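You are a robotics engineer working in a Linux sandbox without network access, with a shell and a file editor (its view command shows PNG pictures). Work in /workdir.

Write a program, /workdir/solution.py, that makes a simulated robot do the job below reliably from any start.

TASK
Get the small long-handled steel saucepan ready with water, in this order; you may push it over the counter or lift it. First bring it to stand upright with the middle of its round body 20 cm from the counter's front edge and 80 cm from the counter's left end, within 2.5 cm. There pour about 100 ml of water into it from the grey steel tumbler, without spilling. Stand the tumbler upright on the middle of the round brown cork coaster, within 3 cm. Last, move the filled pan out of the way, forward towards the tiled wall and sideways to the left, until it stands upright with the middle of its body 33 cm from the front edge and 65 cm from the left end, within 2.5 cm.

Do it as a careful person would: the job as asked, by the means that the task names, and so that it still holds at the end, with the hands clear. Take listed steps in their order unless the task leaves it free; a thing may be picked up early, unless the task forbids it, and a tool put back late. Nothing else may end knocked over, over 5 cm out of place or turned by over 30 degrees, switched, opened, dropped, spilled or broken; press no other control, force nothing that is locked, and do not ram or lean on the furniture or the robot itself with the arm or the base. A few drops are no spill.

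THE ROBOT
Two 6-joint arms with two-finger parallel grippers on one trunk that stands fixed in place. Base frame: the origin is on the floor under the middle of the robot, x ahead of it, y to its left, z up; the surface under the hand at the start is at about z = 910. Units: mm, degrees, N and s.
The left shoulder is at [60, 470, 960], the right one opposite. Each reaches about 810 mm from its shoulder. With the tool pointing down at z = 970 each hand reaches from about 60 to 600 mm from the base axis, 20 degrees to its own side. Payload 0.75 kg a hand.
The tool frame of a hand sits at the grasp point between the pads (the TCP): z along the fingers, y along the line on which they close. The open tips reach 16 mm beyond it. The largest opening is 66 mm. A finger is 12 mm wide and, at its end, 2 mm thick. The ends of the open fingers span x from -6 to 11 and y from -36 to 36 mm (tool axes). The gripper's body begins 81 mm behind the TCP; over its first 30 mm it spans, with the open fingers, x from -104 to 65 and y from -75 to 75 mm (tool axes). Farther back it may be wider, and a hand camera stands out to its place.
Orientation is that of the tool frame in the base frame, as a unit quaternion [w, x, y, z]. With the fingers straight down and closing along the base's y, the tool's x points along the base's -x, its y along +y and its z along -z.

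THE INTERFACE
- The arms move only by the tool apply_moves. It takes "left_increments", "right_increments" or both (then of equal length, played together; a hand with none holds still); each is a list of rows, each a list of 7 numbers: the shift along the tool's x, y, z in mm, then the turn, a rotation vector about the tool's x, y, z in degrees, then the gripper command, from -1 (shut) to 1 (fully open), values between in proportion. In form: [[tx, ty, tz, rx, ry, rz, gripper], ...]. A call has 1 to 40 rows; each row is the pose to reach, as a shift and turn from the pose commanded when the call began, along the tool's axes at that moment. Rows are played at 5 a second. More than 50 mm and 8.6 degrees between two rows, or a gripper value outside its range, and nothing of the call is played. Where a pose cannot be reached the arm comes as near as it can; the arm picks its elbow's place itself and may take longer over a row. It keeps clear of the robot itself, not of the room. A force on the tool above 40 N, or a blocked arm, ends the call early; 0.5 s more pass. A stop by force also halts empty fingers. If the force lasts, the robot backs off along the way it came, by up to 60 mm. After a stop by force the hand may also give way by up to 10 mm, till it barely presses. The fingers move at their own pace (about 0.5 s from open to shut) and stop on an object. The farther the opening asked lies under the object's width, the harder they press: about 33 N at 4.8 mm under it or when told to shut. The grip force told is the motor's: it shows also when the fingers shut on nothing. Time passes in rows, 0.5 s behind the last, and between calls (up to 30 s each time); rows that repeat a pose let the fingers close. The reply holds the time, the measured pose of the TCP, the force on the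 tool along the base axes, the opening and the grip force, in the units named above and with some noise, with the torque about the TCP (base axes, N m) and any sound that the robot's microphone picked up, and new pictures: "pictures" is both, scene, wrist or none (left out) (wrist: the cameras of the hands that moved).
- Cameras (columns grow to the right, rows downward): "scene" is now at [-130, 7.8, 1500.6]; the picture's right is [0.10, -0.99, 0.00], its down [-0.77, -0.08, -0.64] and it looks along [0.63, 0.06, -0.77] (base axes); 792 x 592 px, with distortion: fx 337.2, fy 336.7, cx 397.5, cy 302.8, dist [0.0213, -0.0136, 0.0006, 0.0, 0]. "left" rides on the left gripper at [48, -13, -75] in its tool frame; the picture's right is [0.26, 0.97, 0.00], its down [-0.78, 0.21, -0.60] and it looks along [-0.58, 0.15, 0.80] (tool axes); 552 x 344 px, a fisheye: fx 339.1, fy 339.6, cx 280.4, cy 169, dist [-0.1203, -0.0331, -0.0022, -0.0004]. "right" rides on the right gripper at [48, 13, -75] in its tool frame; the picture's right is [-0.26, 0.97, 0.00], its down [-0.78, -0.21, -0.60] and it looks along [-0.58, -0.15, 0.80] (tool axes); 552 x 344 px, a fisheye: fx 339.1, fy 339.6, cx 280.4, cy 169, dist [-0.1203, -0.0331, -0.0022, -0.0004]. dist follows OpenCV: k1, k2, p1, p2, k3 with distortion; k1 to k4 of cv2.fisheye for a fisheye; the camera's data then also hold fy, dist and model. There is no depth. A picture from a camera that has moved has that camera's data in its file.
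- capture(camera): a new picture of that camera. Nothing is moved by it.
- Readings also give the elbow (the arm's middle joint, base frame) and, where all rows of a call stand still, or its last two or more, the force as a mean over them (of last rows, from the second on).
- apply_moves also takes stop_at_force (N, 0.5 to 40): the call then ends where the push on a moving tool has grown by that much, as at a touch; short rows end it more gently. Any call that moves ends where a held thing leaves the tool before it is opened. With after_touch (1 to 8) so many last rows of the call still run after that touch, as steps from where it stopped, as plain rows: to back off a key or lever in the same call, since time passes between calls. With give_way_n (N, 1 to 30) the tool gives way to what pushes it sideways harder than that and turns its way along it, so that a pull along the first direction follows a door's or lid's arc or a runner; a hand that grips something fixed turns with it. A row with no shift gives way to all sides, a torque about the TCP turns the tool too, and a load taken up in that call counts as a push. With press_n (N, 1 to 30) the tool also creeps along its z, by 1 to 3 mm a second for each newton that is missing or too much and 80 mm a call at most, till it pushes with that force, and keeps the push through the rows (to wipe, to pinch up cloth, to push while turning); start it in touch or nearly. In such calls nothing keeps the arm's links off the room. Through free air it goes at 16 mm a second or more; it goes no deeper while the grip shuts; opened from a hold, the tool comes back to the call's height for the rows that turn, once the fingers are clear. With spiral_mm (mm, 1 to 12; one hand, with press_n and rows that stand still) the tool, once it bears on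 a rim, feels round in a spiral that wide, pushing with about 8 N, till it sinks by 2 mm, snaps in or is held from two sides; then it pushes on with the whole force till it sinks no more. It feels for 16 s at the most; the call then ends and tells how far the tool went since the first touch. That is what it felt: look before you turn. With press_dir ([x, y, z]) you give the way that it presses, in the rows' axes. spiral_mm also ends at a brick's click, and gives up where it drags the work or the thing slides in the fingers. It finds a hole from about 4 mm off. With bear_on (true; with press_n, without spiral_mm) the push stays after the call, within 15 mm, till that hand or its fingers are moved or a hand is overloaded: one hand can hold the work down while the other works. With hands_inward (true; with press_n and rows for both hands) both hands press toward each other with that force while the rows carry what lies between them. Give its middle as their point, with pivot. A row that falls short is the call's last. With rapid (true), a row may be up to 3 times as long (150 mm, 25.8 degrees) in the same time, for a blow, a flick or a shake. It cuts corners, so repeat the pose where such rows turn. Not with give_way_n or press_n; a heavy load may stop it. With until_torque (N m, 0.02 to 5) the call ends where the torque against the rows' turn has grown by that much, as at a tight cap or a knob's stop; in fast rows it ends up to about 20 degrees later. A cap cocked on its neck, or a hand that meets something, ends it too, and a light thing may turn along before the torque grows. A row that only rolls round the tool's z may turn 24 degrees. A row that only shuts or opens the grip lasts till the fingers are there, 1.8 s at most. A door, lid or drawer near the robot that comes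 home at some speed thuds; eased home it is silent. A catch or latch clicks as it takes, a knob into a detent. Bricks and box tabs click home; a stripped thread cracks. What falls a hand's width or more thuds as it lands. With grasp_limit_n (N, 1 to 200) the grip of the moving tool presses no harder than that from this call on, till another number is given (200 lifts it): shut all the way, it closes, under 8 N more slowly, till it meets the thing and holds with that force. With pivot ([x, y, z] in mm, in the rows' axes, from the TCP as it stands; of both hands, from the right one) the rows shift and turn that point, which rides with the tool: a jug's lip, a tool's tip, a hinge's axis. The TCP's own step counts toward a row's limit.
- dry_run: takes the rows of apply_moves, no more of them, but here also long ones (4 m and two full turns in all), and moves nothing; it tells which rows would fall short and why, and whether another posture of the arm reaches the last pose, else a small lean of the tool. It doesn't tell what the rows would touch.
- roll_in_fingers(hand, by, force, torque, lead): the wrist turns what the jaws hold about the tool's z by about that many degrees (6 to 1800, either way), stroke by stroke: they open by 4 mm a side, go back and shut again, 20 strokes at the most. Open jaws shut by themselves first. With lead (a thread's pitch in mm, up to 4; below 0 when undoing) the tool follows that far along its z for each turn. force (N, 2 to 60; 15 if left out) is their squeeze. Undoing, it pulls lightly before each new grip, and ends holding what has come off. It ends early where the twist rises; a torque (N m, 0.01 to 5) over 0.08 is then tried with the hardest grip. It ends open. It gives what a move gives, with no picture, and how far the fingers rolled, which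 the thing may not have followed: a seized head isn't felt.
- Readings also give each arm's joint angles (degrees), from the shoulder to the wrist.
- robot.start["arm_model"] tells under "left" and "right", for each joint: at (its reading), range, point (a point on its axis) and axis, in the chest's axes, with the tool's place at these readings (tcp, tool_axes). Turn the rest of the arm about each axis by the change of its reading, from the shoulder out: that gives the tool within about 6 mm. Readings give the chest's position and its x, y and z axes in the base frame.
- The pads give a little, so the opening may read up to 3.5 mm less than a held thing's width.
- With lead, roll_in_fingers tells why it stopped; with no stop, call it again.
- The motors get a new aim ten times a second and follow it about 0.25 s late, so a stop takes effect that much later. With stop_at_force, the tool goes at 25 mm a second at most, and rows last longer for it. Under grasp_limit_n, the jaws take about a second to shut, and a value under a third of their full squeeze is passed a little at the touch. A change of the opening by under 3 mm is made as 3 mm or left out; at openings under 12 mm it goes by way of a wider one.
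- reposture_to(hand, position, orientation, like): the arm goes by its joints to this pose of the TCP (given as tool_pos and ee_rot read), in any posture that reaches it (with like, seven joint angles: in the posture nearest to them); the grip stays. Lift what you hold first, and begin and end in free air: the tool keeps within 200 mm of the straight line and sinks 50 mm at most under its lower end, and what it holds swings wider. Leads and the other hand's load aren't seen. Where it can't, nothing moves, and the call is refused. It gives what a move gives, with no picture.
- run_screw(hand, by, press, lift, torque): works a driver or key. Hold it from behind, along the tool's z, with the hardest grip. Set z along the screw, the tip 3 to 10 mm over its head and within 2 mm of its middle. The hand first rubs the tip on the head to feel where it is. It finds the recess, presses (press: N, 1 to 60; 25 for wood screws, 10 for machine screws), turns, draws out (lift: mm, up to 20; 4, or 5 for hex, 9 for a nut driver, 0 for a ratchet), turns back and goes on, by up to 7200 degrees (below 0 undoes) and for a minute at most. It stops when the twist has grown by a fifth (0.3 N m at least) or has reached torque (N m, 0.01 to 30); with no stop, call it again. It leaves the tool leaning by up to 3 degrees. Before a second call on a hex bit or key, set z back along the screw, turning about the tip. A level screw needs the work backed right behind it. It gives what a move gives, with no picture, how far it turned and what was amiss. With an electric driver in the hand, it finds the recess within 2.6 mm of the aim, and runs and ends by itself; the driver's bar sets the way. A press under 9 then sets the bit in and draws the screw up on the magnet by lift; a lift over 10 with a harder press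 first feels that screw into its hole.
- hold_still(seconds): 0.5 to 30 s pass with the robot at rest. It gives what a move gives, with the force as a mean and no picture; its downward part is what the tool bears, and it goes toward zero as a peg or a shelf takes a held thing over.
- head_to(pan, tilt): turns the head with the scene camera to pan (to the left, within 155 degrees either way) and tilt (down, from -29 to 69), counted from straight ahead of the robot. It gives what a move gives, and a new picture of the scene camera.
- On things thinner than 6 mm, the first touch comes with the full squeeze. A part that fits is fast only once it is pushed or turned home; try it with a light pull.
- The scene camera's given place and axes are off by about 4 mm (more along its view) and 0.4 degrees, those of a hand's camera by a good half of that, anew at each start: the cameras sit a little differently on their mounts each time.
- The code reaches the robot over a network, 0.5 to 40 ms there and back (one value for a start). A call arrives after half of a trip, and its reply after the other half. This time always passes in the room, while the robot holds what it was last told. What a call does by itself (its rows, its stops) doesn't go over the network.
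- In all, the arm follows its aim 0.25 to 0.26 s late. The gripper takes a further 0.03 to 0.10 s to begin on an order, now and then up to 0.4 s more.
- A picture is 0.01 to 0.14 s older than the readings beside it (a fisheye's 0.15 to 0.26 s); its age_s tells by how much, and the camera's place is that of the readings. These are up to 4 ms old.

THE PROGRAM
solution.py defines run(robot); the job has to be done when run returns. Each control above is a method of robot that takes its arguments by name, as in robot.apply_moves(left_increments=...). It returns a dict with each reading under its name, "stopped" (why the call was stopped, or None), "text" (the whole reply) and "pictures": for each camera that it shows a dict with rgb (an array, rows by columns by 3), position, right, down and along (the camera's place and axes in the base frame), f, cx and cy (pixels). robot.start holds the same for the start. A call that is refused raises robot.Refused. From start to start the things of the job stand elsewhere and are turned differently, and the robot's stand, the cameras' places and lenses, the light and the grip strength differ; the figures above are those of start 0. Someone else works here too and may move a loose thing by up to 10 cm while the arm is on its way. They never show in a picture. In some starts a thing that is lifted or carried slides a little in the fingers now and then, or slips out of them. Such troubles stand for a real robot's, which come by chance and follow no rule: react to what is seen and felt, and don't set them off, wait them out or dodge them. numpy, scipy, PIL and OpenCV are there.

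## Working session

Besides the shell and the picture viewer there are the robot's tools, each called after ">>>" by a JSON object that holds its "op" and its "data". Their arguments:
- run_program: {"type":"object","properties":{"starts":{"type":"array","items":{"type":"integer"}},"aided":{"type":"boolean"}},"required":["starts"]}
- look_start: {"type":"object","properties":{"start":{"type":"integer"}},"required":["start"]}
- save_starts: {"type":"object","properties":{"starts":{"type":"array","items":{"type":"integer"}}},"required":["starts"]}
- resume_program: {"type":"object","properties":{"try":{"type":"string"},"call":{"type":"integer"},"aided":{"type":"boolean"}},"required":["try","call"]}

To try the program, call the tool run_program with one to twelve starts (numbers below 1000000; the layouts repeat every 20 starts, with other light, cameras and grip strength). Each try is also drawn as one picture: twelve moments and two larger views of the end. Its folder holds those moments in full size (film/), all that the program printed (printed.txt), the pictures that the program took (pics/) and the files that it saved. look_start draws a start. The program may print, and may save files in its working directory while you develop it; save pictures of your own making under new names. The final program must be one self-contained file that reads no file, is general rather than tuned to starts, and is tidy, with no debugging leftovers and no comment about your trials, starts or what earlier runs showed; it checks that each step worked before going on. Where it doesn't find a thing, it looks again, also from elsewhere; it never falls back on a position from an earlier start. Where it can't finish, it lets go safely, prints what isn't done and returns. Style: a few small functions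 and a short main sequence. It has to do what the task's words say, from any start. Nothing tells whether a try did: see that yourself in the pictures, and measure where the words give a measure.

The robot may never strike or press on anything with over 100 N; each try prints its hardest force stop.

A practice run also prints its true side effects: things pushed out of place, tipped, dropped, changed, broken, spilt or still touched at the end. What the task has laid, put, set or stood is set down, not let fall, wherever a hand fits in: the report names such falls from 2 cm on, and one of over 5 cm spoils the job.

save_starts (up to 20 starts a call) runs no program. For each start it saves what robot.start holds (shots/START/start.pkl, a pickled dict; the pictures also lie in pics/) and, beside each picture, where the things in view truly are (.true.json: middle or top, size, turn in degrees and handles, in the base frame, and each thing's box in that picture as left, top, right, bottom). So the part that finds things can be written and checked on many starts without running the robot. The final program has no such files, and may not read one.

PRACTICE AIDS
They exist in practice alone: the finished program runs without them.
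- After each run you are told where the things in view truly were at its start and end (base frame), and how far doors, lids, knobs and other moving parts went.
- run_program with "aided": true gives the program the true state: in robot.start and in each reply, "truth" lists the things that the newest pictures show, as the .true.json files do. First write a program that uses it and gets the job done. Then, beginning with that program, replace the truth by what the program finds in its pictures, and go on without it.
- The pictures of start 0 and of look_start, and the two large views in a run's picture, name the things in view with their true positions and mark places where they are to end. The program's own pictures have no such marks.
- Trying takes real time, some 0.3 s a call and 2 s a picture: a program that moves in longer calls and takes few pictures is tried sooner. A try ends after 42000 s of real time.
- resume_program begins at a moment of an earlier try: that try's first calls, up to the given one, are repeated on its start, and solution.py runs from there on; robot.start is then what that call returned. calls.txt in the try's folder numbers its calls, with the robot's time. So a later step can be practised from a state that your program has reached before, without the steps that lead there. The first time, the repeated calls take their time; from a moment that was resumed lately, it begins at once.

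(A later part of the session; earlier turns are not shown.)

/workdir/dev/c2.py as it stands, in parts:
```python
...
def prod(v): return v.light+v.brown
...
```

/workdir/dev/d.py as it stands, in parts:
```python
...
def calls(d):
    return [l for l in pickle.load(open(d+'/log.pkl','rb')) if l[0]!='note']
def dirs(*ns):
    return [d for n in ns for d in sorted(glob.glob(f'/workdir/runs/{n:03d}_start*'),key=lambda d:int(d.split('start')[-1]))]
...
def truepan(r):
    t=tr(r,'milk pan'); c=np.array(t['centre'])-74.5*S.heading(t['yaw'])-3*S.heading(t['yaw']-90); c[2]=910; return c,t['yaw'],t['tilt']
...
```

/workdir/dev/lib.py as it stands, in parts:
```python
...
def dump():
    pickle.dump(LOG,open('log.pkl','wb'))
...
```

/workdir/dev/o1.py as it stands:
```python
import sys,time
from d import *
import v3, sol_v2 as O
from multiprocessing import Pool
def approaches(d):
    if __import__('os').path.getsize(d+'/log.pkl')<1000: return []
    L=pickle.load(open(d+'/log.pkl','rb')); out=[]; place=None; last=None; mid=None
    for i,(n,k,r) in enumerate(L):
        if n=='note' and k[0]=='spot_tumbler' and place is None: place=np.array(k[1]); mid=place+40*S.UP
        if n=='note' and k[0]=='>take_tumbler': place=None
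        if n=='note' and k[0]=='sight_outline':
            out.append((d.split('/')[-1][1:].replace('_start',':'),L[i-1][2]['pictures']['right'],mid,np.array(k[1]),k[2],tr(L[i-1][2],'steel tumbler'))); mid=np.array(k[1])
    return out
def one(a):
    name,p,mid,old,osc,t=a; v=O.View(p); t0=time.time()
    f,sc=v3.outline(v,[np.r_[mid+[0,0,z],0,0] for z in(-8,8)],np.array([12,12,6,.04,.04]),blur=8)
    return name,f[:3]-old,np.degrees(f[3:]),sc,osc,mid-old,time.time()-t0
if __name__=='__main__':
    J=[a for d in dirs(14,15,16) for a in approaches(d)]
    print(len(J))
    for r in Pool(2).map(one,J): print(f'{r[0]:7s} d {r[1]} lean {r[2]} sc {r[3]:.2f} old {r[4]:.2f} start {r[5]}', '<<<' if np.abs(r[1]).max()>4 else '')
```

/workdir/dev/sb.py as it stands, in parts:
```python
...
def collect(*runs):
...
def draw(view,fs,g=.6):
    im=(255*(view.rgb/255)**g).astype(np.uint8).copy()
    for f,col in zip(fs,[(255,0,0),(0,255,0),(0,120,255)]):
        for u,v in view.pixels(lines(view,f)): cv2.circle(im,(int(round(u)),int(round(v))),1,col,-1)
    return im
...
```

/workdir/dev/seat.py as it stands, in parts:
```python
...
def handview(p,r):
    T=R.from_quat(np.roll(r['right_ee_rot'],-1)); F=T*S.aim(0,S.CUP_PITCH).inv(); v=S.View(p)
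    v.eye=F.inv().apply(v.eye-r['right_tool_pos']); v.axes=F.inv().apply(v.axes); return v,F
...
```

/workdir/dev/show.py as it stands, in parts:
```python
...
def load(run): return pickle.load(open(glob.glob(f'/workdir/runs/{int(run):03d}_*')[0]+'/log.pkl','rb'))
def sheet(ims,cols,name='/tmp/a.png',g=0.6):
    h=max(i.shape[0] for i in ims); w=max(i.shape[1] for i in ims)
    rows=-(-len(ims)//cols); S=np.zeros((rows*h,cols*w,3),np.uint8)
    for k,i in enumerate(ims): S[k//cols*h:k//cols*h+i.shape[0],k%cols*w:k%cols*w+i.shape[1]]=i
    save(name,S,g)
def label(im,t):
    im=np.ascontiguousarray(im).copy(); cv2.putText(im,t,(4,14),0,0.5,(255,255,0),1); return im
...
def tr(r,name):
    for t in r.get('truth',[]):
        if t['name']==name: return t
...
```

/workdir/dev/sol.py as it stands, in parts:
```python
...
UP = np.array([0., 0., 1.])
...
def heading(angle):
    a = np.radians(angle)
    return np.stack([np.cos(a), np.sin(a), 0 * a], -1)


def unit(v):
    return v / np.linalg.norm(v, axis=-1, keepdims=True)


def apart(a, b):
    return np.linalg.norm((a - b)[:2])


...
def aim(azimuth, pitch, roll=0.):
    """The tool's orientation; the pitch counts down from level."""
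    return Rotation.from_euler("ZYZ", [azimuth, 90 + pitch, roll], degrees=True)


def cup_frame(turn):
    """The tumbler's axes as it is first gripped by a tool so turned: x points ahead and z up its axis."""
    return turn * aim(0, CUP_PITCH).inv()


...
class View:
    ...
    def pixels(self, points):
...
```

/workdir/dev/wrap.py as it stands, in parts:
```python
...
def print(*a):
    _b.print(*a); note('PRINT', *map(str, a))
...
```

```bash
cd /workdir/dev; cat > k2.py <<'E'
import warnings; warnings.simplefilter('ignore')
import numpy as np, sol as S, kin
from sol import *
sh=np.array([60,-470,960.])
def az(p,b):
    x,y,_=p-sh; return np.degrees(np.arctan2(y,x))+b*(1-180/np.hypot(x,y))
for pan in ((430,-100),(480,-50),(530,-100),(430,50),(480,50),(430,100),(430,150),(480,150),(490,165)):
    pan=np.array([*pan,910.]); print(pan,round(apart(pan,sh)))
    for bend,out in ((-24,8),(-12,8),(0,8),(0,-5),(12,8)):
        way=az(pan,bend); o=[]
        for tilt,h in ((20,185),(20,165),(70,145)):
            pit=np.radians([28,15]); roll=np.arccos(min((np.cos(np.radians(tilt))-np.sin(pit).prod())/np.cos(pit).prod(),.97))
            t=aim(way,15,-np.degrees(roll)); p=pan+out*heading(way)-72*heading(way+90)+h*UP
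            k=kin.ik(p,t); o.append(k and (k['d'],*map(int,k['w'])))
        print('   ',bend,out,o)
E
python k2.py
```

```text
[ 430. -100.  910.] 523
    -24 8 [(376, -120, 13, 108), (366, -132, 16, 120), (358, -140, 19, 70)]
    -12 8 [(382, 179, 7, 164), (373, 179, 11, 163), (364, 179, 15, 105)]
    0 8 [(393, 118, 13, -139), (384, 131, 15, -151), (376, 139, 18, 140)]
    0 -5 [(382, 119, 13, -140), (372, 131, 16, -152), (364, 139, 18, 140)]
    12 8 [(408, 101, 23, -125), (399, 109, 23, -134), (391, 116, 25, 159)]
[480. -50. 910.] 594
    -24 8 [(438, -103, 14, 91), (430, -116, 15, 104), (423, -126, 17, 56)]
    -12 8 [(444, -150, 4, 134), (436, -164, 7, 148), (429, -169, 10, 94)]
    0 8 [(455, 103, 9, -122), (447, 120, 11, -140), (440, 133, 13, 148)]
    0 -5 [(444, 108, 10, -127), (435, 124, 12, -143), (428, 135, 14, 145)]
    12 8 [(471, 89, 20, -112), (464, 98, 21, -121), (457, 107, 21, 170)]
[ 530. -100.  910.] 598
    -24 8 [(442, -102, 14, 90), (434, -115, 15, 103), (426, -125, 17, 55)]
    -12 8 [(448, -146, 3, 131), (440, -162, 7, 147), (433, -168, 10, 94)]
    0 8 [(459, 101, 9, -120), (451, 119, 11, -138), (444, 132, 13, 149)]
    0 -5 [(447, 106, 10, -126), (439, 123, 11, -142), (432, 134, 14, 146)]
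    12 8 [(475, 88, 20, -111), (467, 97, 20, -120), (461, 106, 21, 171)]
[430.  50. 910.] 638
    -24 8 [(478, -89, 14, 76), (471, -101, 15, 89), (464, -113, 16, 43)]
    -12 8 [(484, -83, 2, 68), (477, -136, 4, 120), (470, -155, 7, 81)]
    0 8 [(495, 78, 8, -97), (488, 100, 8, -119), (482, 118, 10, 163)]
    0 -5 [(483, 87, 9, -106), (476, 108, 9, -127), (469, 124, 10, 157)]
    12 8 [(512, 77, 20, -98), (505, 86, 19, -108), (498, 95, 20, -176)]
[480.  50. 910.] 668
    -24 8 [(506, -77, 15, 64), (499, -89, 15, 77), (493, -101, 15, 30)]
    -12 8 [(512, -43, 5, 27), (505, -83, 3, 68), (498, -129, 4, 55)]
    0 8 [(523, 56, 9, -74), (516, 75, 8, -94), (510, 97, 8, -175)]
    0 -5 [(511, 66, 9, -84), (504, 87, 8, -105), (498, 108, 8, 174)]
    12 8 [(540, 66, 21, -86), (533, 74, 20, -95), (527, 83, 19, -163)]
[430. 100. 910.] 680
    -24 8 [(516, -72, 16, 60), (509, -84, 15, 72), (503, -95, 15, 25)]
    -12 8 [(522, -35, 6, 19), (515, -63, 4, 48), (509, -110, 3, 36)]
    0 8 [(533, 48, 10, -67), (527, 65, 8, -83), (521, 86, 8, -163)]
    0 -5 [(521, 57, 9, -76), (515, 77, 8, -95), (508, 99, 8, -176)]
    12 8 [(550, 61, 21, -81), (543, 70, 20, -90), (538, 78, 19, -158)]
[430. 150. 910.] 722
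    -24 8 [(556, -55, 19, 41), (550, -63, 18, 50), (544, -73, 16, 2)]
    -12 8 [(561, -19, 12, 3), (555, -26, 9, 10), (549, -38, 6, -35)]
    0 8 [(573, 26, 16, -44), (567, 33, 13, -51), (561, 43, 10, -119)]
    0 -5 [(561, 32, 14, -49), (554, 41, 11, -59), (549, 55, 9, -131)]
    12 8 [(590, 43, 27, -61), (584, 49, 24, -68), (578, 56, 22, -134)]
[480. 150. 910.] 749
    -24 8 [(581, -44, 24, 29), (575, -50, 21, 36), (570, -58, 19, -13)]
    -12 8 [(587, -14, 19, -1), (581, -17, 15, 1), (575, -22, 12, -51)]
    0 8 [(598, 16, 25, -33), (592, 20, 20, -37), (587, 25, 16, -101)]
    0 -5 [(586, 21, 20, -38), (580, 26, 16, -43), (574, 33, 13, -109)]
    12 8 [None, None, (604, 37, 31, -113)]
[490. 165. 910.] 767
    -24 8 [(598, -35, 29, 20), (592, -41, 25, 26), (587, -47, 22, -24)]
    -12 8 [(604, -10, 28, -6), (598, -12, 22, -3), (593, -16, 17, -58)]
    0 8 [None, None, (604, 15, 25, -91)]
    0 -5 [(603, 14, 28, -31), (597, 18, 22, -35), (592, 22, 18, -98)]
    12 8 [None, None, None]
```

```bash
cd /workdir/dev; cat > p1.py <<'E'
from d import *
from sol import *
for d in dirs(17,18,19):
    L=calls(d); last=None
    for i,(n,k,r) in enumerate(L):
        if n=='hold_still' and k['seconds']==1.5:
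            h=L[i-2][2]; P,_,_=truepan(h); T=np.array(tr(h,'steel tumbler')['centre'])
            a=L[i-3][2]; t0=Rotation.from_quat(np.roll(a['right_ee_rot'],-1)); t1=Rotation.from_quat(np.roll(r['right_ee_rot'],-1))
            off=t0.inv().apply(T-a['right_tool_pos'])
            C=np.array(r['right_tool_pos'])+t1.apply(off); ax=cup_frame(t1).apply(UP)
            low=unit(np.cross(ax,np.cross(ax,UP))); lip=C+46*ax+37*low
            z=t1.apply(UP); way=np.degrees(np.arctan2(z[1],z[0]))
            print(d[-10:],round(apart(P,np.array([60,-470,0]))),'lip fwd/left/height',np.round([(lip-P)@heading(way),(lip-P)@heading(way+90),lip[2]-980]),'dir',round(np.degrees(np.arctan2(ax[1],ax[0]))-way))
E
python p1.py
```

```text
017_start3 600 lip fwd/left/height [-17. -20.  87.] dir 115
017_start3 600 lip fwd/left/height [-16. -22.  81.] dir 115
017_start6 595 lip fwd/left/height [ -8. -15.  74.] dir 114
017_start6 595 lip fwd/left/height [-12. -17.  75.] dir 115
17_start10 599 lip fwd/left/height [ -3. -28.  82.] dir 114
17_start10 599 lip fwd/left/height [ -2. -32.  78.] dir 115
17_start13 601 lip fwd/left/height [-14. -15.  57.] dir 114
17_start13 601 lip fwd/left/height [-15. -17.  48.] dir 115
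18_start25 670 lip fwd/left/height [  1. -26.  75.] dir 114
18_start25 670 lip fwd/left/height [  1. -25.  72.] dir 115
18_start28 603 lip fwd/left/height [-17. -25.  90.] dir 115
18_start28 603 lip fwd/left/height [-17. -24.  78.] dir 116
18_start35 640 lip fwd/left/height [-20.  -9.  60.] dir 114
18_start35 640 lip fwd/left/height [-20. -10.  67.] dir 115
18_start35 640 lip fwd/left/height [-14. -11.  54.] dir 116
18_start41 682 lip fwd/left/height [-12. -34.  84.] dir 114
18_start62 598 lip fwd/left/height [-14. -16.  81.] dir 115
18_start62 598 lip fwd/left/height [-13. -18.  74.] dir 115
18_start83 598 lip fwd/left/height [-12. -10.  75.] dir 115
18_start83 598 lip fwd/left/height [-15. -15.  80.] dir 115
8_start169 528 lip fwd/left/height [-23. -19.  77.] dir 115
8_start169 528 lip fwd/left/height [-21. -19.  70.] dir 116
9_start147 742 lip fwd/left/height [ -0. -13.  51.] dir 114
9_start147 742 lip fwd/left/height [  2. -17.  50.] dir 115
9_start200 669 lip fwd/left/height [-13. -11.  60.] dir 115
9_start200 669 lip fwd/left/height [-13. -11.  57.] dir 115
9_start201 676 lip fwd/left/height [ -8. -26.  85.] dir 115
9_start201 676 lip fwd/left/height [  7. -17.  85.] dir 115
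9_start201 676 lip fwd/left/height [ -7. -21.  79.] dir 115
9_start202 594 lip fwd/left/height [ -9. -16.  72.] dir 114
9_start202 594 lip fwd/left/height [-13. -15.  77.] dir 115
9_start204 681 lip fwd/left/height [-17. -20.  66.] dir 114
9_start204 681 lip fwd/left/height [-13. -24.  57.] dir 115
9_start205 666 lip fwd/left/height [  5. -12.  80.] dir 115
9_start207 744 lip fwd/left/height [-11.  -9.  61.] dir 114
9_start207 744 lip fwd/left/height [-17. -12.  56.] dir 114
9_start211 525 lip fwd/left/height [-16. -17.  59.] dir 115
9_start211 525 lip fwd/left/height [-20. -24.  47.] dir 116
9_start213 600 lip fwd/left/height [-10. -12.  53.] dir 115
9_start213 600 lip fwd/left/height [-10. -14.  47.] dir 115
9_start217 728 lip fwd/left/height [-18. -19.  83.] dir 114
9_start217 728 lip fwd/left/height [-19. -19.  64.] dir 115
9_start218 752 lip fwd/left/height [  5. -24.  64.] dir 114
9_start218 750 lip fwd/left/height [ 10. -24.  60.] dir 115
9_start218 750 lip fwd/left/height [ 13. -22.  56.] dir 115
```

```bash
cd /workdir/dev; for s in 213 211; do awk '/>stand_tumbler/{f=1} f{print; n++} n>36{exit}' ../runs/019_start$s/out.txt | cut -c1-170; grep -A22 ">take_tumbler" ../runs/019_start$s/out.txt | grep -E "spot_tum|sight_out|captu|op=5" | cut -c1-150 | head -9; echo; done
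```

```text
   ## >stand_tumbler
 88 head_ P=[532,-98,959] y132 t0 T=[439,-469,1098] t1 M=[760,-234,913]
   ## spot_coaster [ 764.6 -235.4  916. ] 2.08
 89 apply t=185 r n=16 p=[666,-279,1095] q=[16,22,72,8,28,-10] F=25 op=58.1
 90 head_ P=[532,-98,959] y132 t0 T=[665,-276,1108] t7 M=[760,-234,913]
   ## spot_coaster [ 765.3 -235.2  916. ] 2.08
 91 apply t=188 r n=7 p=[739,-246,1021] q=[17,42,53,8,26,-9] F=30 op=58.1
 92 head_ P=[532,-98,959] y132 t0 T=[737,-243,1035] t8 M=[760,-234,913]
   ## spot_coaster [ 764.7 -234.4  916. ] 2.05
   ## >set_down [ 764.6 -235.4  916. ]
 93 captu right P=[532,-98,959] y132 t0 T=[737,-243,1035] t8 M=[760,-234,913]
   ## sight_outline [-2.   0.4  3.2 -9.9  0.2] 2.08
   ## seat [-2.  0.  3.] -10
 94 apply t=192 r n=8 p=[769,-234,982] q=[17,52,40,8,28,-10] F=38 op=58.1
 95 captu right P=[532,-98,959] y132 t0 T=[767,-231,995] t8 M=[760,-234,913]
   ## sight_outline [ -1.2   0.2   1.9 -10.3   0.3] 2.07
   ## seat [-1.  0.  4.] -10
 96 apply t=195 r n=4 p=[768,-235,974] q=[18,52,41,7,27,-8] F=19 op=58.1
 97 apply t=196 r n=4 p=[767,-236,968] q=[18,52,42,7,26,-8] F=29 op=58.1
 98 apply t=198 r n=4 p=[765,-234,967] q=[18,52,42,8,26,-9] F=14 op=58.1
 99 apply t=199 r n=4 p=[766,-236,975] q=[18,52,42,7,27,-8] F=17 op=58.1
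100 apply t=200 r n=2 p=[767,-235,977] q=[18,52,42,7,26,-8] F=35 op=58.1
101 apply t=201 r n=2 p=[767,-235,974] q=[18,52,43,7,26,-8] F=39 op=58.1
102 apply t=202 r n=2 p=[768,-235,975] q=[18,52,43,7,25,-8] F=34 op=58.1
103 apply t=203 r n=2 p=[768,-235,973] q=[18,52,43,8,24,-9] F=31 op=58.1
104 apply t=204 r n=2 p=[767,-235,971] q=[18,52,44,8,23,-9] F=27 op=58.1
105 apply t=205 r n=2 p=[767,-235,967] q=[18,52,45,8,22,-9] F=26 op=58.1
106 apply t=206 r n=2 p=[768,-235,968] q=[18,52,45,8,22,-9] F=20 op=58.1
107 apply t=206 r n=2 p=[767,-235,966] q=[18,52,45,8,22,-9] F=6 op=58.1
108 apply t=209 r n=6 p=[767,-235,966] q=[18,52,45,8,22,-10] F=2 op=66.0
109 apply t=212 r n=12 p=[686,-264,1021] q=[17,28,77,15,15,-17] F=26 op=66.0
110 apply t=216 r n=18 p=[254,-472,1171] q=[-2,-28,95,1,112,-1] F=8 op=66.0
   ## <stand_tumbler False
   ## >stand_tumbler
111 head_ P=[532,-98,959] y132 t0 T=[780,-227,963] t0 M=[759,-234,913]
   ## spot_coaster [ 764.6 -235.9  916. ] 1.88
112 head_ P=[532,-98,959] y132 t0 T=[780,-227,963] t0 M=[759,-234,913]
   ## spot_tumbler [ 427.6 -210.   910. ] 1.84
   ## spot_tumbler [ 427.6 -210.   910. ] 1.79
   ## spot_tumbler [ 427.7 -210.   910. ] 1.78
 10 captu right P=[437,20,959] y90 t0 T=[426,-209,957] t0 M=[760,-234,913]
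   ## sight_outline [ 427.3 -212.3  949.9    0.2   -1.1] 1.8
 13 captu right P=[437,20,959] y90 t0 T=[426,-209,957] t0 M=[760,-234,913]
   ## sight_outline [ 427.9 -212.2  950.    -0.5   -1.3] 2.18
 15 apply t=24 r n=6 p=[428,-210,950] q=[28,2,133,132,23,-144] F=10 op=58.9
 16 apply t=27 r n=14 p=[432,-210,1076] q=[28,-11,118,50,22,-58] F=12 op=58.9

   ## >stand_tumbler
 99 head_ P=[428,-96,959] y122 t0 T=[434,-476,1100] t3 M=[639,-232,913]
   ## spot_coaster [ 639.9 -232.2  916. ] 2.08
100 apply t=197 r n=12 p=[560,-294,1086] q=[13,6,92,30,38,-40] F=17 op=54.4
101 head_ P=[428,-96,959] y122 t0 T=[551,-307,1112] t2 M=[639,-232,913]
   ## spot_coaster [ 639.9 -232.1  916. ] 2.08
102 apply t=200 r n=7 p=[624,-244,1012] q=[17,22,82,32,30,-41] F=18 op=53.3
103 head_ P=[428,-96,959] y122 t0 T=[614,-259,1044] t3 M=[639,-232,913]
   ## spot_coaster [ 639.8 -231.8  916. ] 2.08
   ## >set_down [ 639.9 -232.2  916. ]
104 captu right P=[428,-96,959] y122 t0 T=[614,-259,1044] t3 M=[639,-232,913]
   ## sight_outline [-15.9  -2.5  12.3 -12.   -0.2] 3.81
   ## seat [-16.   0.  15.] -12
105 apply t=205 r n=10 p=[662,-214,967] q=[19,34,71,30,29,-39] F=24 op=53.3
106 captu right P=[428,-96,959] y122 t0 T=[652,-230,999] t3 M=[639,-232,913]
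   ## sight_outline [-15.3  -2.4  12.  -12.1  -0.3] 3.38
   ## seat [-15.   0.  15.] -12
107 apply t=208 r n=4 p=[662,-213,968] q=[19,34,71,30,29,-39] F=12 op=53.3
108 apply t=209 r n=2 p=[662,-213,968] q=[19,34,71,30,29,-39] F=6 op=53.3
109 apply t=210 r n=2 p=[663,-213,964] q=[19,34,72,31,28,-40] F=8 op=53.3
110 apply t=211 r n=2 p=[663,-212,958] q=[19,35,72,32,28,-41] F=7 op=53.3
111 apply t=212 r n=2 p=[663,-212,954] q=[19,35,73,33,27,-42] F=7 op=53.3
112 apply t=213 r n=2 p=[663,-212,948] q=[19,36,73,34,26,-43] F=7 op=53.3
113 apply t=214 r n=2 p=[663,-212,944] q=[19,36,73,34,26,-44] F=8 op=53.3
114 apply t=214 r n=2 p=[663,-212,938] q=[19,36,74,35,25,-45] F=7 op=53.3
115 apply t=215 r n=2 p=[662,-212,934] q=[19,36,74,36,24,-46] F=6 op=53.3
116 apply t=216 r n=2 p=[664,-212,933] q=[19,37,74,37,24,-47] F=8 op=53.3
117 apply t=217 r n=2 p=[665,-211,933] q=[19,37,74,38,23,-48] F=10 op=53.3
118 apply t=218 r n=2 p=[665,-211,932] q=[19,37,74,37,23,-47] F=5 op=53.3
119 apply t=220 r n=6 p=[663,-211,930] q=[19,37,74,37,24,-47] F=3 op=65.9
120 apply t=223 r n=12 p=[603,-257,984] q=[16,20,91,38,27,-49] F=18 op=65.9
121 apply t=227 r n=16 p=[254,-471,1173] q=[-1,-27,94,1,113,-1] F=9 op=65.9
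   ## <stand_tumbler False
   ## >stand_tumbler
122 head_ P=[428,-96,959] y122 t0 T=[649,-228,963] t0 M=[632,-231,913]
   ## spot_coaster [ 631.9 -230.8  916. ] 1.94
123 head_ P=[428,-96,959] y122 t0 T=[649,-228,963] t0 M=[632,-231,913]
   ## spot_tumbler [ 402.2 -363.3  910. ] 2.0
   ## spot_tumbler [ 402.3 -363.3  910. ] 1.95
   ## spot_tumbler [ 402.2 -363.4  910. ] 1.96
 11 captu right P=[305,114,959] y90 t0 T=[404,-365,957] t0 M=[639,-232,913]
   ## sight_outline [ 406.1 -349.6  946.    -1.4    0.2] 2.23
 14 captu right P=[305,114,959] y90 t0 T=[404,-365,957] t0 M=[639,-232,913]
   ## sight_outline [ 411.1 -352.2  950.9   -2.3    0.3] 2.64
 16 apply t=25 r n=6 p=[413,-352,952] q=[11,-12,149,141,23,-152] F=7 op=58.0
 17 apply t=28 r n=13 p=[415,-350,1080] q=[11,-28,132,42,22,-49] F=13 op=58.0
```

```bash
cd /workdir/dev; cat seats.py; cat sb.py; cat f2.py; cat o3.py; cat o4.py; python seats.py 19 | cut -c1-900
```

```text
import sys,re,glob
for n in sys.argv[1:]:
  for d in sorted(glob.glob(f'/workdir/runs/{int(n):03d}_start*'),key=lambda d:int(d.split('start')[-1])):
    T=open(d+'/out.txt').read().splitlines(); o=[]; t=0; prev=None; tl=''
    for x in T:
        m=re.search(r' t=(\d+)',x); t=m.group(1) if m else t
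        m=re.search(r'captu right.*T=\S+ t(\d+)',x); tl=m.group(1) if m else tl
        m=re.search(r'## >(take_tumbler|gauge|tip|set_down)',x)
        if m: o.append({'take_tumbler':'TAKE','gauge':'G','tip':'TIP','set_down':'SET'}[m.group(1)])
        m=re.search(r'## seat \[(.*)\] (-?\d+)',x)
        if m:
            a=[int(float(v)) for v in m.group(1).split()]; k=(a[0],a[2],int(m.group(2)))
            if prev is None or max(abs(p-q) for p,q in zip(k,prev))>2: o.append(f'{t}s({k[0]},{k[1]},{k[2]}°)t{tl}'); prev=k
    print(d.split('start')[-1],' '.join(o))
"seat bench"
import sys,os
from d import *
from seat import handview
def collect(*runs):
    out=[]
    for d in dirs(*runs):
        L=pickle.load(open(d+'/log.pkl','rb')); last=None; op0=None; held=False; j=0
        for i,(n,k,r) in enumerate(L):
            if n=='note': continue
            j+=1
            if 'right_tool_pos' in r:
                last=r; h=r['right_opening']<65
                if h and not held: op0=r['right_opening']
                held=h
            if n=='capture' and k['camera']=='right' and held:
                fit=L[i+1][1][1:] if L[i+1][0]=='note' and L[i+1][1][0]=='sight_outline' else None
                v,F=handview(r['pictures']['right'],last); t=tr(r,'steel tumbler')
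                out.append(dict(name=d.split('/')[-1][1:].replace('_start',':')+f'#{j-1}',p=r['pictures']['right'],r={k:v for k,v in last.items() if k.startswith('right_')},F=F,op0=op0,fit=fit,t=t))
    return out
def lines(view,f):
    c=S.Tumblers(np.array(f)[None],40,view.eye); hs=np.linspace(3,86,28); arc=np.linspace(-60,60,16)
    return np.hstack([c.at(hs,S.wall(hs)+.3,c.flank),c.at(hs,S.wall(hs)+.3,-c.flank),c.at(1.2,25.5,arc),c.at(92.5,37,arc)])[0]
def draw(view,fs,g=.6):
    im=(255*(view.rgb/255)**g).astype(np.uint8).copy()
    for f,col in zip(fs,[(255,0,0),(0,255,0),(0,120,255)]):
        for u,v in view.pixels(lines(view,f)): cv2.circle(im,(int(round(u)),int(round(v))),1,col,-1)
    return im
def tilt(b,f): return np.degrees(np.arccos(b['F'].apply(S.unit(np.r_[f[3:],1]))[2]))
if __name__=='__main__':
    B=collect(16,18); pickle.dump(B,open('/tmp/sb.pkl','wb')); print(len(B))
    ims=[]
    for b in B:
        if b['fit'] is None: continue
        f=np.array(b['fit'][0])/[1,1,1,57.3,57.3]; tl=tilt(b,f)
        if abs(tl-b['t']['tilt'])>4.5 or b['name'].startswith('18:147'):
            print(b['name'],b['fit'],round(tl),b['t']['tilt'])
            if abs(tl-b['t']['tilt'])>4.5: ims.append(label(draw(handview(b['p'],b['r'])[0],[f]),f"{b['name']} {tl:.0f}/{b['t']['tilt']}"))
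    sheet(ims[:12],3)
from sb import *
from multiprocessing import Pool
from sol import Tumblers,wall,CUP_GRIP,CUP_H,CUP_R,search,aim,CUP_PITCH
B=pickle.load(open('/tmp/sb.pkl','rb'))
def scorer(view,guess,spread,op,mask,inner):
    light = np.log(view.rgb + 25)
    fine = cv2.GaussianBlur(light, (0, 0), 1) - cv2.GaussianBlur(light, (0, 0), 2.5)
    across, along = (np.abs(cv2.Sobel(fine, -1, *order)).mean(2) for order in ((1, 0), (0, 1)))
    edges = np.dstack([across - .7 * along, along - .7 * across]).clip(0)
    edges /= edges + 3 * np.median(across)
    ins=cv2.dilate((cv2.GaussianBlur(edges[...,0].copy(),(0,0),1.5)-.45).clip(0),np.ones((3,21),np.uint8))
    if mask:
      for s in (1,-1):
        face=aim(0,CUP_PITCH).apply([[x,s*op/2,z] for x,z in mask])
        cv2.fillPoly(edges,[view.pixels(face).astype(np.int32)],(.3,.3))
    heights, arc = np.linspace(3, 86, 28), np.linspace(-60, 60, 16)
    def score(tries, blur):
        cups, sharp = Tumblers(tries, CUP_GRIP, view.eye), cv2.GaussianBlur(edges, (0, 0), blur) - .3 + .015 * blur
        lines = [(cups.at(heights, wall(heights) + .3, side * cups.flank), 0) for side in (1, -1)]
        lines += [(cups.at(1.2, 25.5, arc), 1), (cups.at(CUP_H, CUP_R, arc), 1)]
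        total = -2 * np.sum(((tries - guess) / spread) ** 2, 1)
        for points, kind in lines:
            length = np.linalg.norm(np.gradient(view.pixels(points), axis=1), axis=2)
            total += np.nansum(view.sample(sharp[..., kind], points) * length, 1)
        if inner:
            for side in (1,-1):
                points=cups.at(heights, wall(heights), side * cups.flank*.55)
                total -= inner*np.nansum(view.sample(ins, points) * np.linalg.norm(np.gradient(view.pixels(points), axis=1), axis=2), 1)
        return total
    return score
M=[(-9,-24),(2,-24),(1,-50),(0,-68),(-14,-68),(-12,-50)]
def modes(a):
    b,mask,inner=a
    v,F=handview(b['p'],b['r']); op=b['r']['right_opening']; risen=(b['op0']-op)/.17
    guess=np.array([-5,0,risen-4,0,0]); spread=np.array((10,1.5,7,.25,.012)); sc=scorer(v,guess,spread,op,mask,inner)
    random=np.random.default_rng(0); ends=[]
    for lean,x in ((-.9,-8),(-.45,-5),(-.2,-3),(0,0),(0,-10),(.2,-20),(.2,-5),(.45,-15)):
        mean,scatter=guess*[0,1,1,0,0]+[x,0,0,lean,0],np.diag(np.square([5,1.5,5,.08,.012]))
        for count, width in zip([1000] + 13 * [250], np.geomspace(4, 1, 14)):
            tries = random.multivariate_normal(mean, scatter, count)
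            best = tries[sc(tries, width).argsort()[-25:]]
            scatter = (scatter + (best - mean).T @ (best - mean) / len(best)) / 2
            mean = best.mean(0)
        ends.append(mean)
    ends=np.array(ends); return ends,sc(ends,1)
if __name__=='__main__':
    BB=B[::2]+[b for b in B if b['name'] in('18:147#58','18:147#62','18:147#64','16:62#18','16:62#45')]
    for mask,inner in ((None,0),(M,0),(None,1),(M,1)):
        O=Pool(2).map(modes,[(b,mask,inner) for b in BB]); res=[]
        for b,(e,s) in zip(BB,O):
            k=s.argmax(); lean=np.degrees(np.arctan(e[:,3])); far=np.abs(lean-lean[k])>12
            res.append((s[k]-(s[far].max() if far.any() else 0),b['name'],round(lean[k]),round(s[k]),round(tilt(b,e[k])-b['t']['tilt'])))
        print('mask',bool(mask),'inner',inner,'wrong',[r[1:] for r in res if abs(r[4])>5],'\n   margins',[(round(r[0]),*r[1:]) for r in sorted(res)[:6]],'minscore',sorted(r[3] for r in res)[:5])
import sys,time
from sb import *
from o1 import approaches
from multiprocessing import Pool
def one(a):
    name,p,mid,old,osc,t=a; v=S.View(p); t0=time.time()
    go=lambda m:S.sight_outline(v,[np.r_[m+[x,y,0],0,0] for x in (-10,10) for y in (-10,10)],(10,10,8,.04,.04))
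    f,sc=go(mid); dt=time.time()-t0
    side=np.cross(S.unit((old-v.eye)*[1,1,0]),S.UP); n=go(old+70*side)
    return name,f[:3]-old,sc,(int(S.apart(n[0][:3],old)),round(float(n[1]),2)),dt
def two(b):
    v,F=handview(b['p'],b['r']); risen=(b['op0']-b['r']['right_opening'])/.17; t0=time.time()
    f,sc=S.sight_outline(v,[[x,0,risen+.8*x,s,0] for x in (-2,-15) for s in (-.6,-.3,0,.3)],(6,1.5,6,.1,.012))
    return f,sc,time.time()-t0
if __name__=='__main__':
    J=[a for d in dirs(14,15) for a in approaches(d)]
    for r in Pool(2).map(one,J): (np.abs(r[1]).max()>2 or r[2]<1.9 or r[3][1]>.7) and print(f'{r[0]:7s} d {r[1]} sc {r[2]:.2f} null {r[3]} {r[4]:.1f}s')
    B=pickle.load(open('/tmp/sb.pkl','rb')); O=Pool(2).map(two,B); e=np.array([tilt(b,o[0])-b['t']['tilt'] for b,o in zip(B,O)])
    print('time',O[0][2],'err sd',e.std(),'max',np.abs(e).max())
    for b,o,x in zip(B,O,e):
        if abs(x)>4.5 or o[1]<1.5: print(b['name'],o[0][:3],round(np.degrees(np.arctan(o[0][3]))),f'{o[1]:.2f} err {x:.0f}')
from o3 import *
B=pickle.load(open('/tmp/sb.pkl','rb')); D={b['name']:b for b in B}; ims=[]
for n in sys.argv[1:]:
    b=D[n]; f,sc,_=two(b); ims.append(label(draw(handview(b['p'],b['r'])[0],[f]),f"{n} {f[:3]} {np.degrees(np.arctan(f[3])):.0f} {sc:.2f} {tilt(b,f):.0f}/{b['t']['tilt']}"))
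sheet(ims,3)
147 TAKE 29s(-1,-1,-3°)t1 G 91s(-2,0,-6°)t3 TIP 103s(-2,2,-9°)t25 G 126s(-3,4,-14°)t4 TIP G 162s(-7,11,-21°)t6 SET 167s(-8,13,-33°)t0 172s(-8,13,-24°)t8 TAKE 218s(1,1,-3°)t2 G 235s(1,10,-6°)t4 254s(0,19,-9°)t1 SET 261s(-7,14,-21°)t5 266s(-7,14,-33°)t16 TAKE 312s(3,3,-3°)t2 SET
200 TAKE 29s(-17,-30,12°)t13 34s(-17,-26,12°)t1 SET TAKE 87s(0,0,-1°)t1 92s(1,4,-6°)t5 G TIP 179s(-2,5,-18°)t29 SET 184s(-1,6,-14°)t6 TAKE 234s(0,3,-4°)t4 G TIP 263s(0,5,-7°)t25 G 288s(0,8,-10°)t3 TIP G 322s(-3,12,-17°)t7 SET 329s(-6,14,-25°)t4 TAKE 378s(-3,-2,-2°)t1 384s(-4,3,-2°)t1 G 397s(-12,8,-4°)t2 416s(-12,11,-6°)t2 SET 426s(-16,14,-10°)t4
201 TAKE 31s(-1,-1,0°)t1 38s(-1,1,-3°)t4 G TIP G 128s(0,8,-10°)t7 TIP 138s(-5,4,-15°)t24 G 160s(0,8,-10°)t7 TIP 171s(-3,10,-18°)t27 SET 176s(-1,12,-12°)t7 TAKE 226s(-1,0,0°)t2 233s(-2,5,-5°)t7 G 245s(-1,9,-8°)t1 TIP 257s(-4,9,-18°)t24 SET 262s(-1,15,-13°)t7 TAKE 314s(0,0,1°)t2 G TIP 346s(1,7,-4°)t21 G 370s(-2,19,-14°)t8 SET 376s(-9,14,-26°)t2 381s(-3,18,-14°)t11 TAKE 435s(0,0,0°)t2 G 472s(-1,4,-3°)t4 SET
202 TAKE 29s(-1,-1,-1°)t1 G TIP G TIP G SET
204 TAKE 28s(0,0,0°)t1 G TIP G TIP 133s(-4,5,-2°)t21 G 157s(-7,9,-5°)t3 SET 188s(-9,13,-8°)t2
205 TAKE 27s(0,0,1°)t2 G 105s(1,3,-3°)t1 TIP 117s(0,7,-6°)t22 G 157s(-2,6,-9°)t2 SET 167s(-2,10,-10°)t8
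207 TAKE 29s(0,0,-1°)t2 G TIP 124s(0,0,-6°)t20 G 145s(1,1,-3°)t7 TIP G SET
208 TAKE 33s(2,2,0°)t2 SET
211 TAKE 30s(-1,-1,-2°)t4 35s(-6,5,-5°)t5 G 98s(-9,3,-4°)t3 TIP 111s(-8,4,-9°)t17 G 137s(-8,4,-5°)t3 TIP G 175s(-13,11,-13°)t9 SET 200s(-16,15,-12°)t3
213 TAKE 29s(-2,-1,-3°)t2 G 86s(-2,-1,-8°)t3 TIP G TIP G 162s(-2,3,-10°)t2 SET
217 TAKE 30s(-1,-1,1°)t4 38s(-4,4,5°)t9 G TIP G TIP G SET
218 TAKE 29s(-2,-1,0°)t2 35s(-5,3,0°)t5 G TIP G 132s(-10,12,0°)t3 TIP 169s(-14,15,-6°)t5 SET TAKE 225s(0,0,1°)t2 231s(-2,-2,-2°)t3 G 244s(0,4,-2°)t5 TIP G 278s(1,7,-3°)t5 TIP 288s(0,9,-7°)t21 G SET 342s(-3,7,-13°)t4
```

```bash
cd /workdir/dev; cat > sb19.py <<'E'
from sb import *
B=collect(16,18,19); pickle.dump(B,open('/tmp/sb.pkl','wb')); print(len(B))
ims=[]
for b in B:
    if b['fit'] is None or not b['name'].startswith('19'): continue
    f=np.array(b['fit'][0])/[1,1,1,57.3,57.3]; tl=tilt(b,f)
    if abs(tl-b['t']['tilt'])>5.5 or f[3]<-.3:
        print(b['name'],b['fit'],round(tl),b['t']['tilt'],b['op0'],b['r']['right_opening'])
        ims.append(label(draw(handview(b['p'],b['r'])[0],[f]),f"{b['name']} {tl:.0f}/{b['t']['tilt']}"))
sheet(ims[:12],3)
E
python sb19.py
```

```text
377
19:147#84 (array([ -6.8,  -0.3,  15.9, -22.1,   0.3]), 2.74) 8 6 58.7 55.9
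19:147#86 (array([ -8.3,   0.2,  17.1, -38.1,   1.2]), 1.84) 13 0 58.7 55.4
19:147#88 (array([ -8. ,   0. ,  18.9, -25.5,  -0. ]), 1.95) 4 8 58.7 55.4
19:147#130 (array([ -7.5,   0.9,  20.1, -49.9,   2. ]), 2.0) 31 5 59.1 55.7
19:147#132 (array([ -7.2,   1. ,  20.6, -47.5,   1.6]), 1.91) 19 16 59.1 55.7
19:200#100 (array([ -2.3,  -0.5,   8.1, -19. ,   3.4]), 2.37) 34 29 58.6 57.4
19:200#170 (array([ -2.8,  -2.3,  11.8, -17.2,   0. ]), 3.52) 7 7 58.9 56.5
19:200#173 (array([ -6.1,  -1. ,  16.9, -26.4,   2.9]), 2.25) 8 4 58.9 55.7
19:200#175 (array([ -5.7,  -1.1,  16.6, -26. ,   2.7]), 2.01) 3 3 58.9 55.7
19:201#75 (array([ -4.8,   0.8,  11.1, -14.9,   2.7]), 2.57) 31 24 59.1 57.7
19:201#91 (array([ -3.1,  -0. ,  12.3, -18.7,   3.5]), 2.6) 35 27 59.1 57.0
19:201#135 (array([ -4.4,   0.7,  19. , -18.7,   3.2]), 2.42) 34 24 58.4 56.3
19:201#195 (array([ -8.8,   0.2,  23.7, -40.6,   0.6]), 1.9) 20 2 58.8 55.3
19:211#63 (array([-8.3, -2.3,  0.2, -8.6,  1.9]), 2.32) 24 17 58.0 56.2
```

View /tmp/a.png

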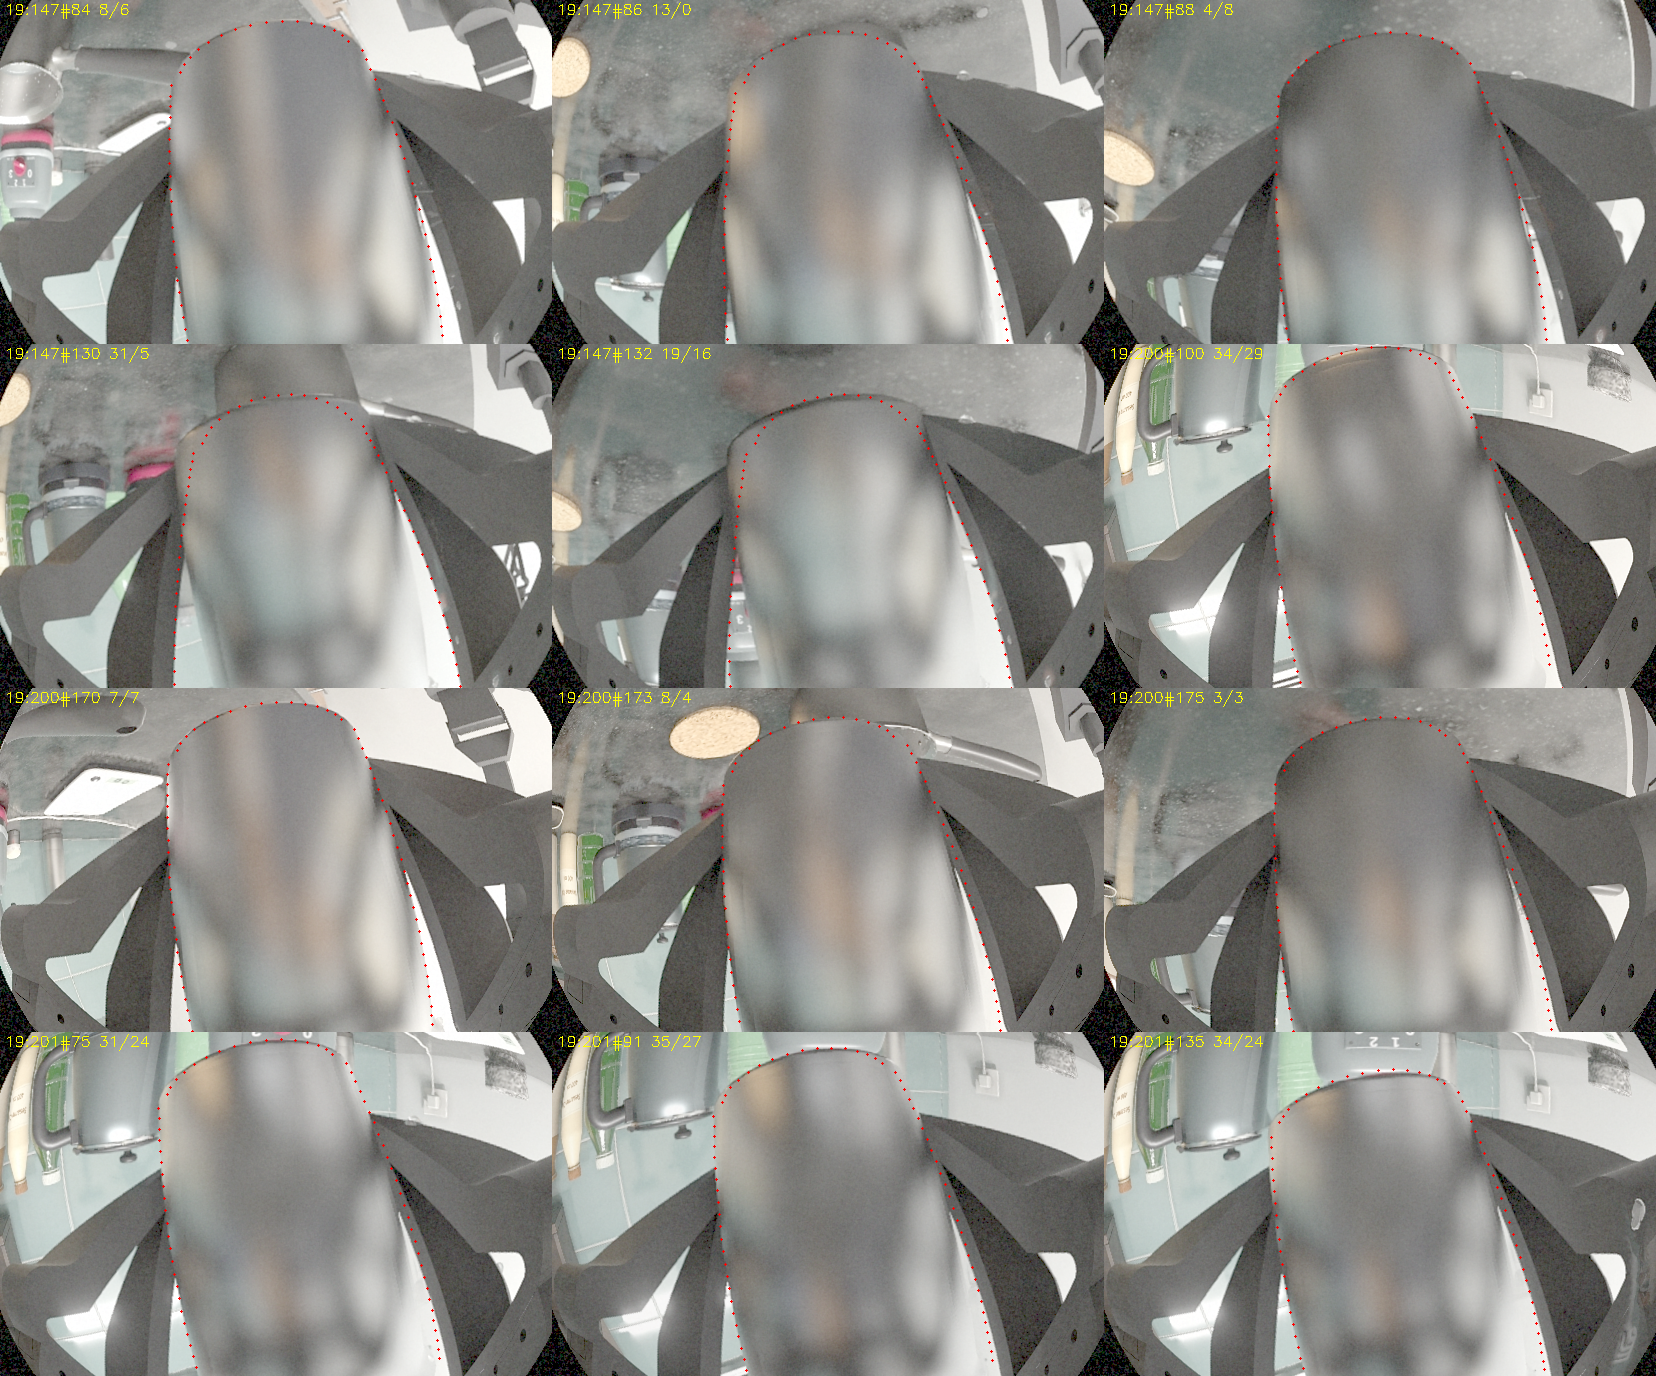

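```bash
cd /workdir/dev; cat > m1.py <<'E'
from sb import *
B=pickle.load(open('/tmp/sb.pkl','rb')); D={b['name']:b for b in B}; ims=[]
M=[(-9,-24),(2,-24),(1,-50),(0,-68),(-14,-68),(-12,-50)]
for n in ('19:147#130','19:201#195','19:201#135','19:200#173'):
    b=D[n]; v,F=handview(b['p'],b['r']); im=draw(v,[]); op=b['r']['right_opening']
    im=cv2.resize(im,None,fx=1.5,fy=1.5)
    for s in (1,-1):
        face=S.aim(0,28).apply([[x,s*op/2,z] for x,z in M])
        cv2.polylines(im,[(1.5*v.pixels(face)).astype(np.int32)],True,(255,0,0))
    ims.append(label(im,n))
sheet(ims,2,g=1)
E
python m1.py
```

```text
(no output)
```

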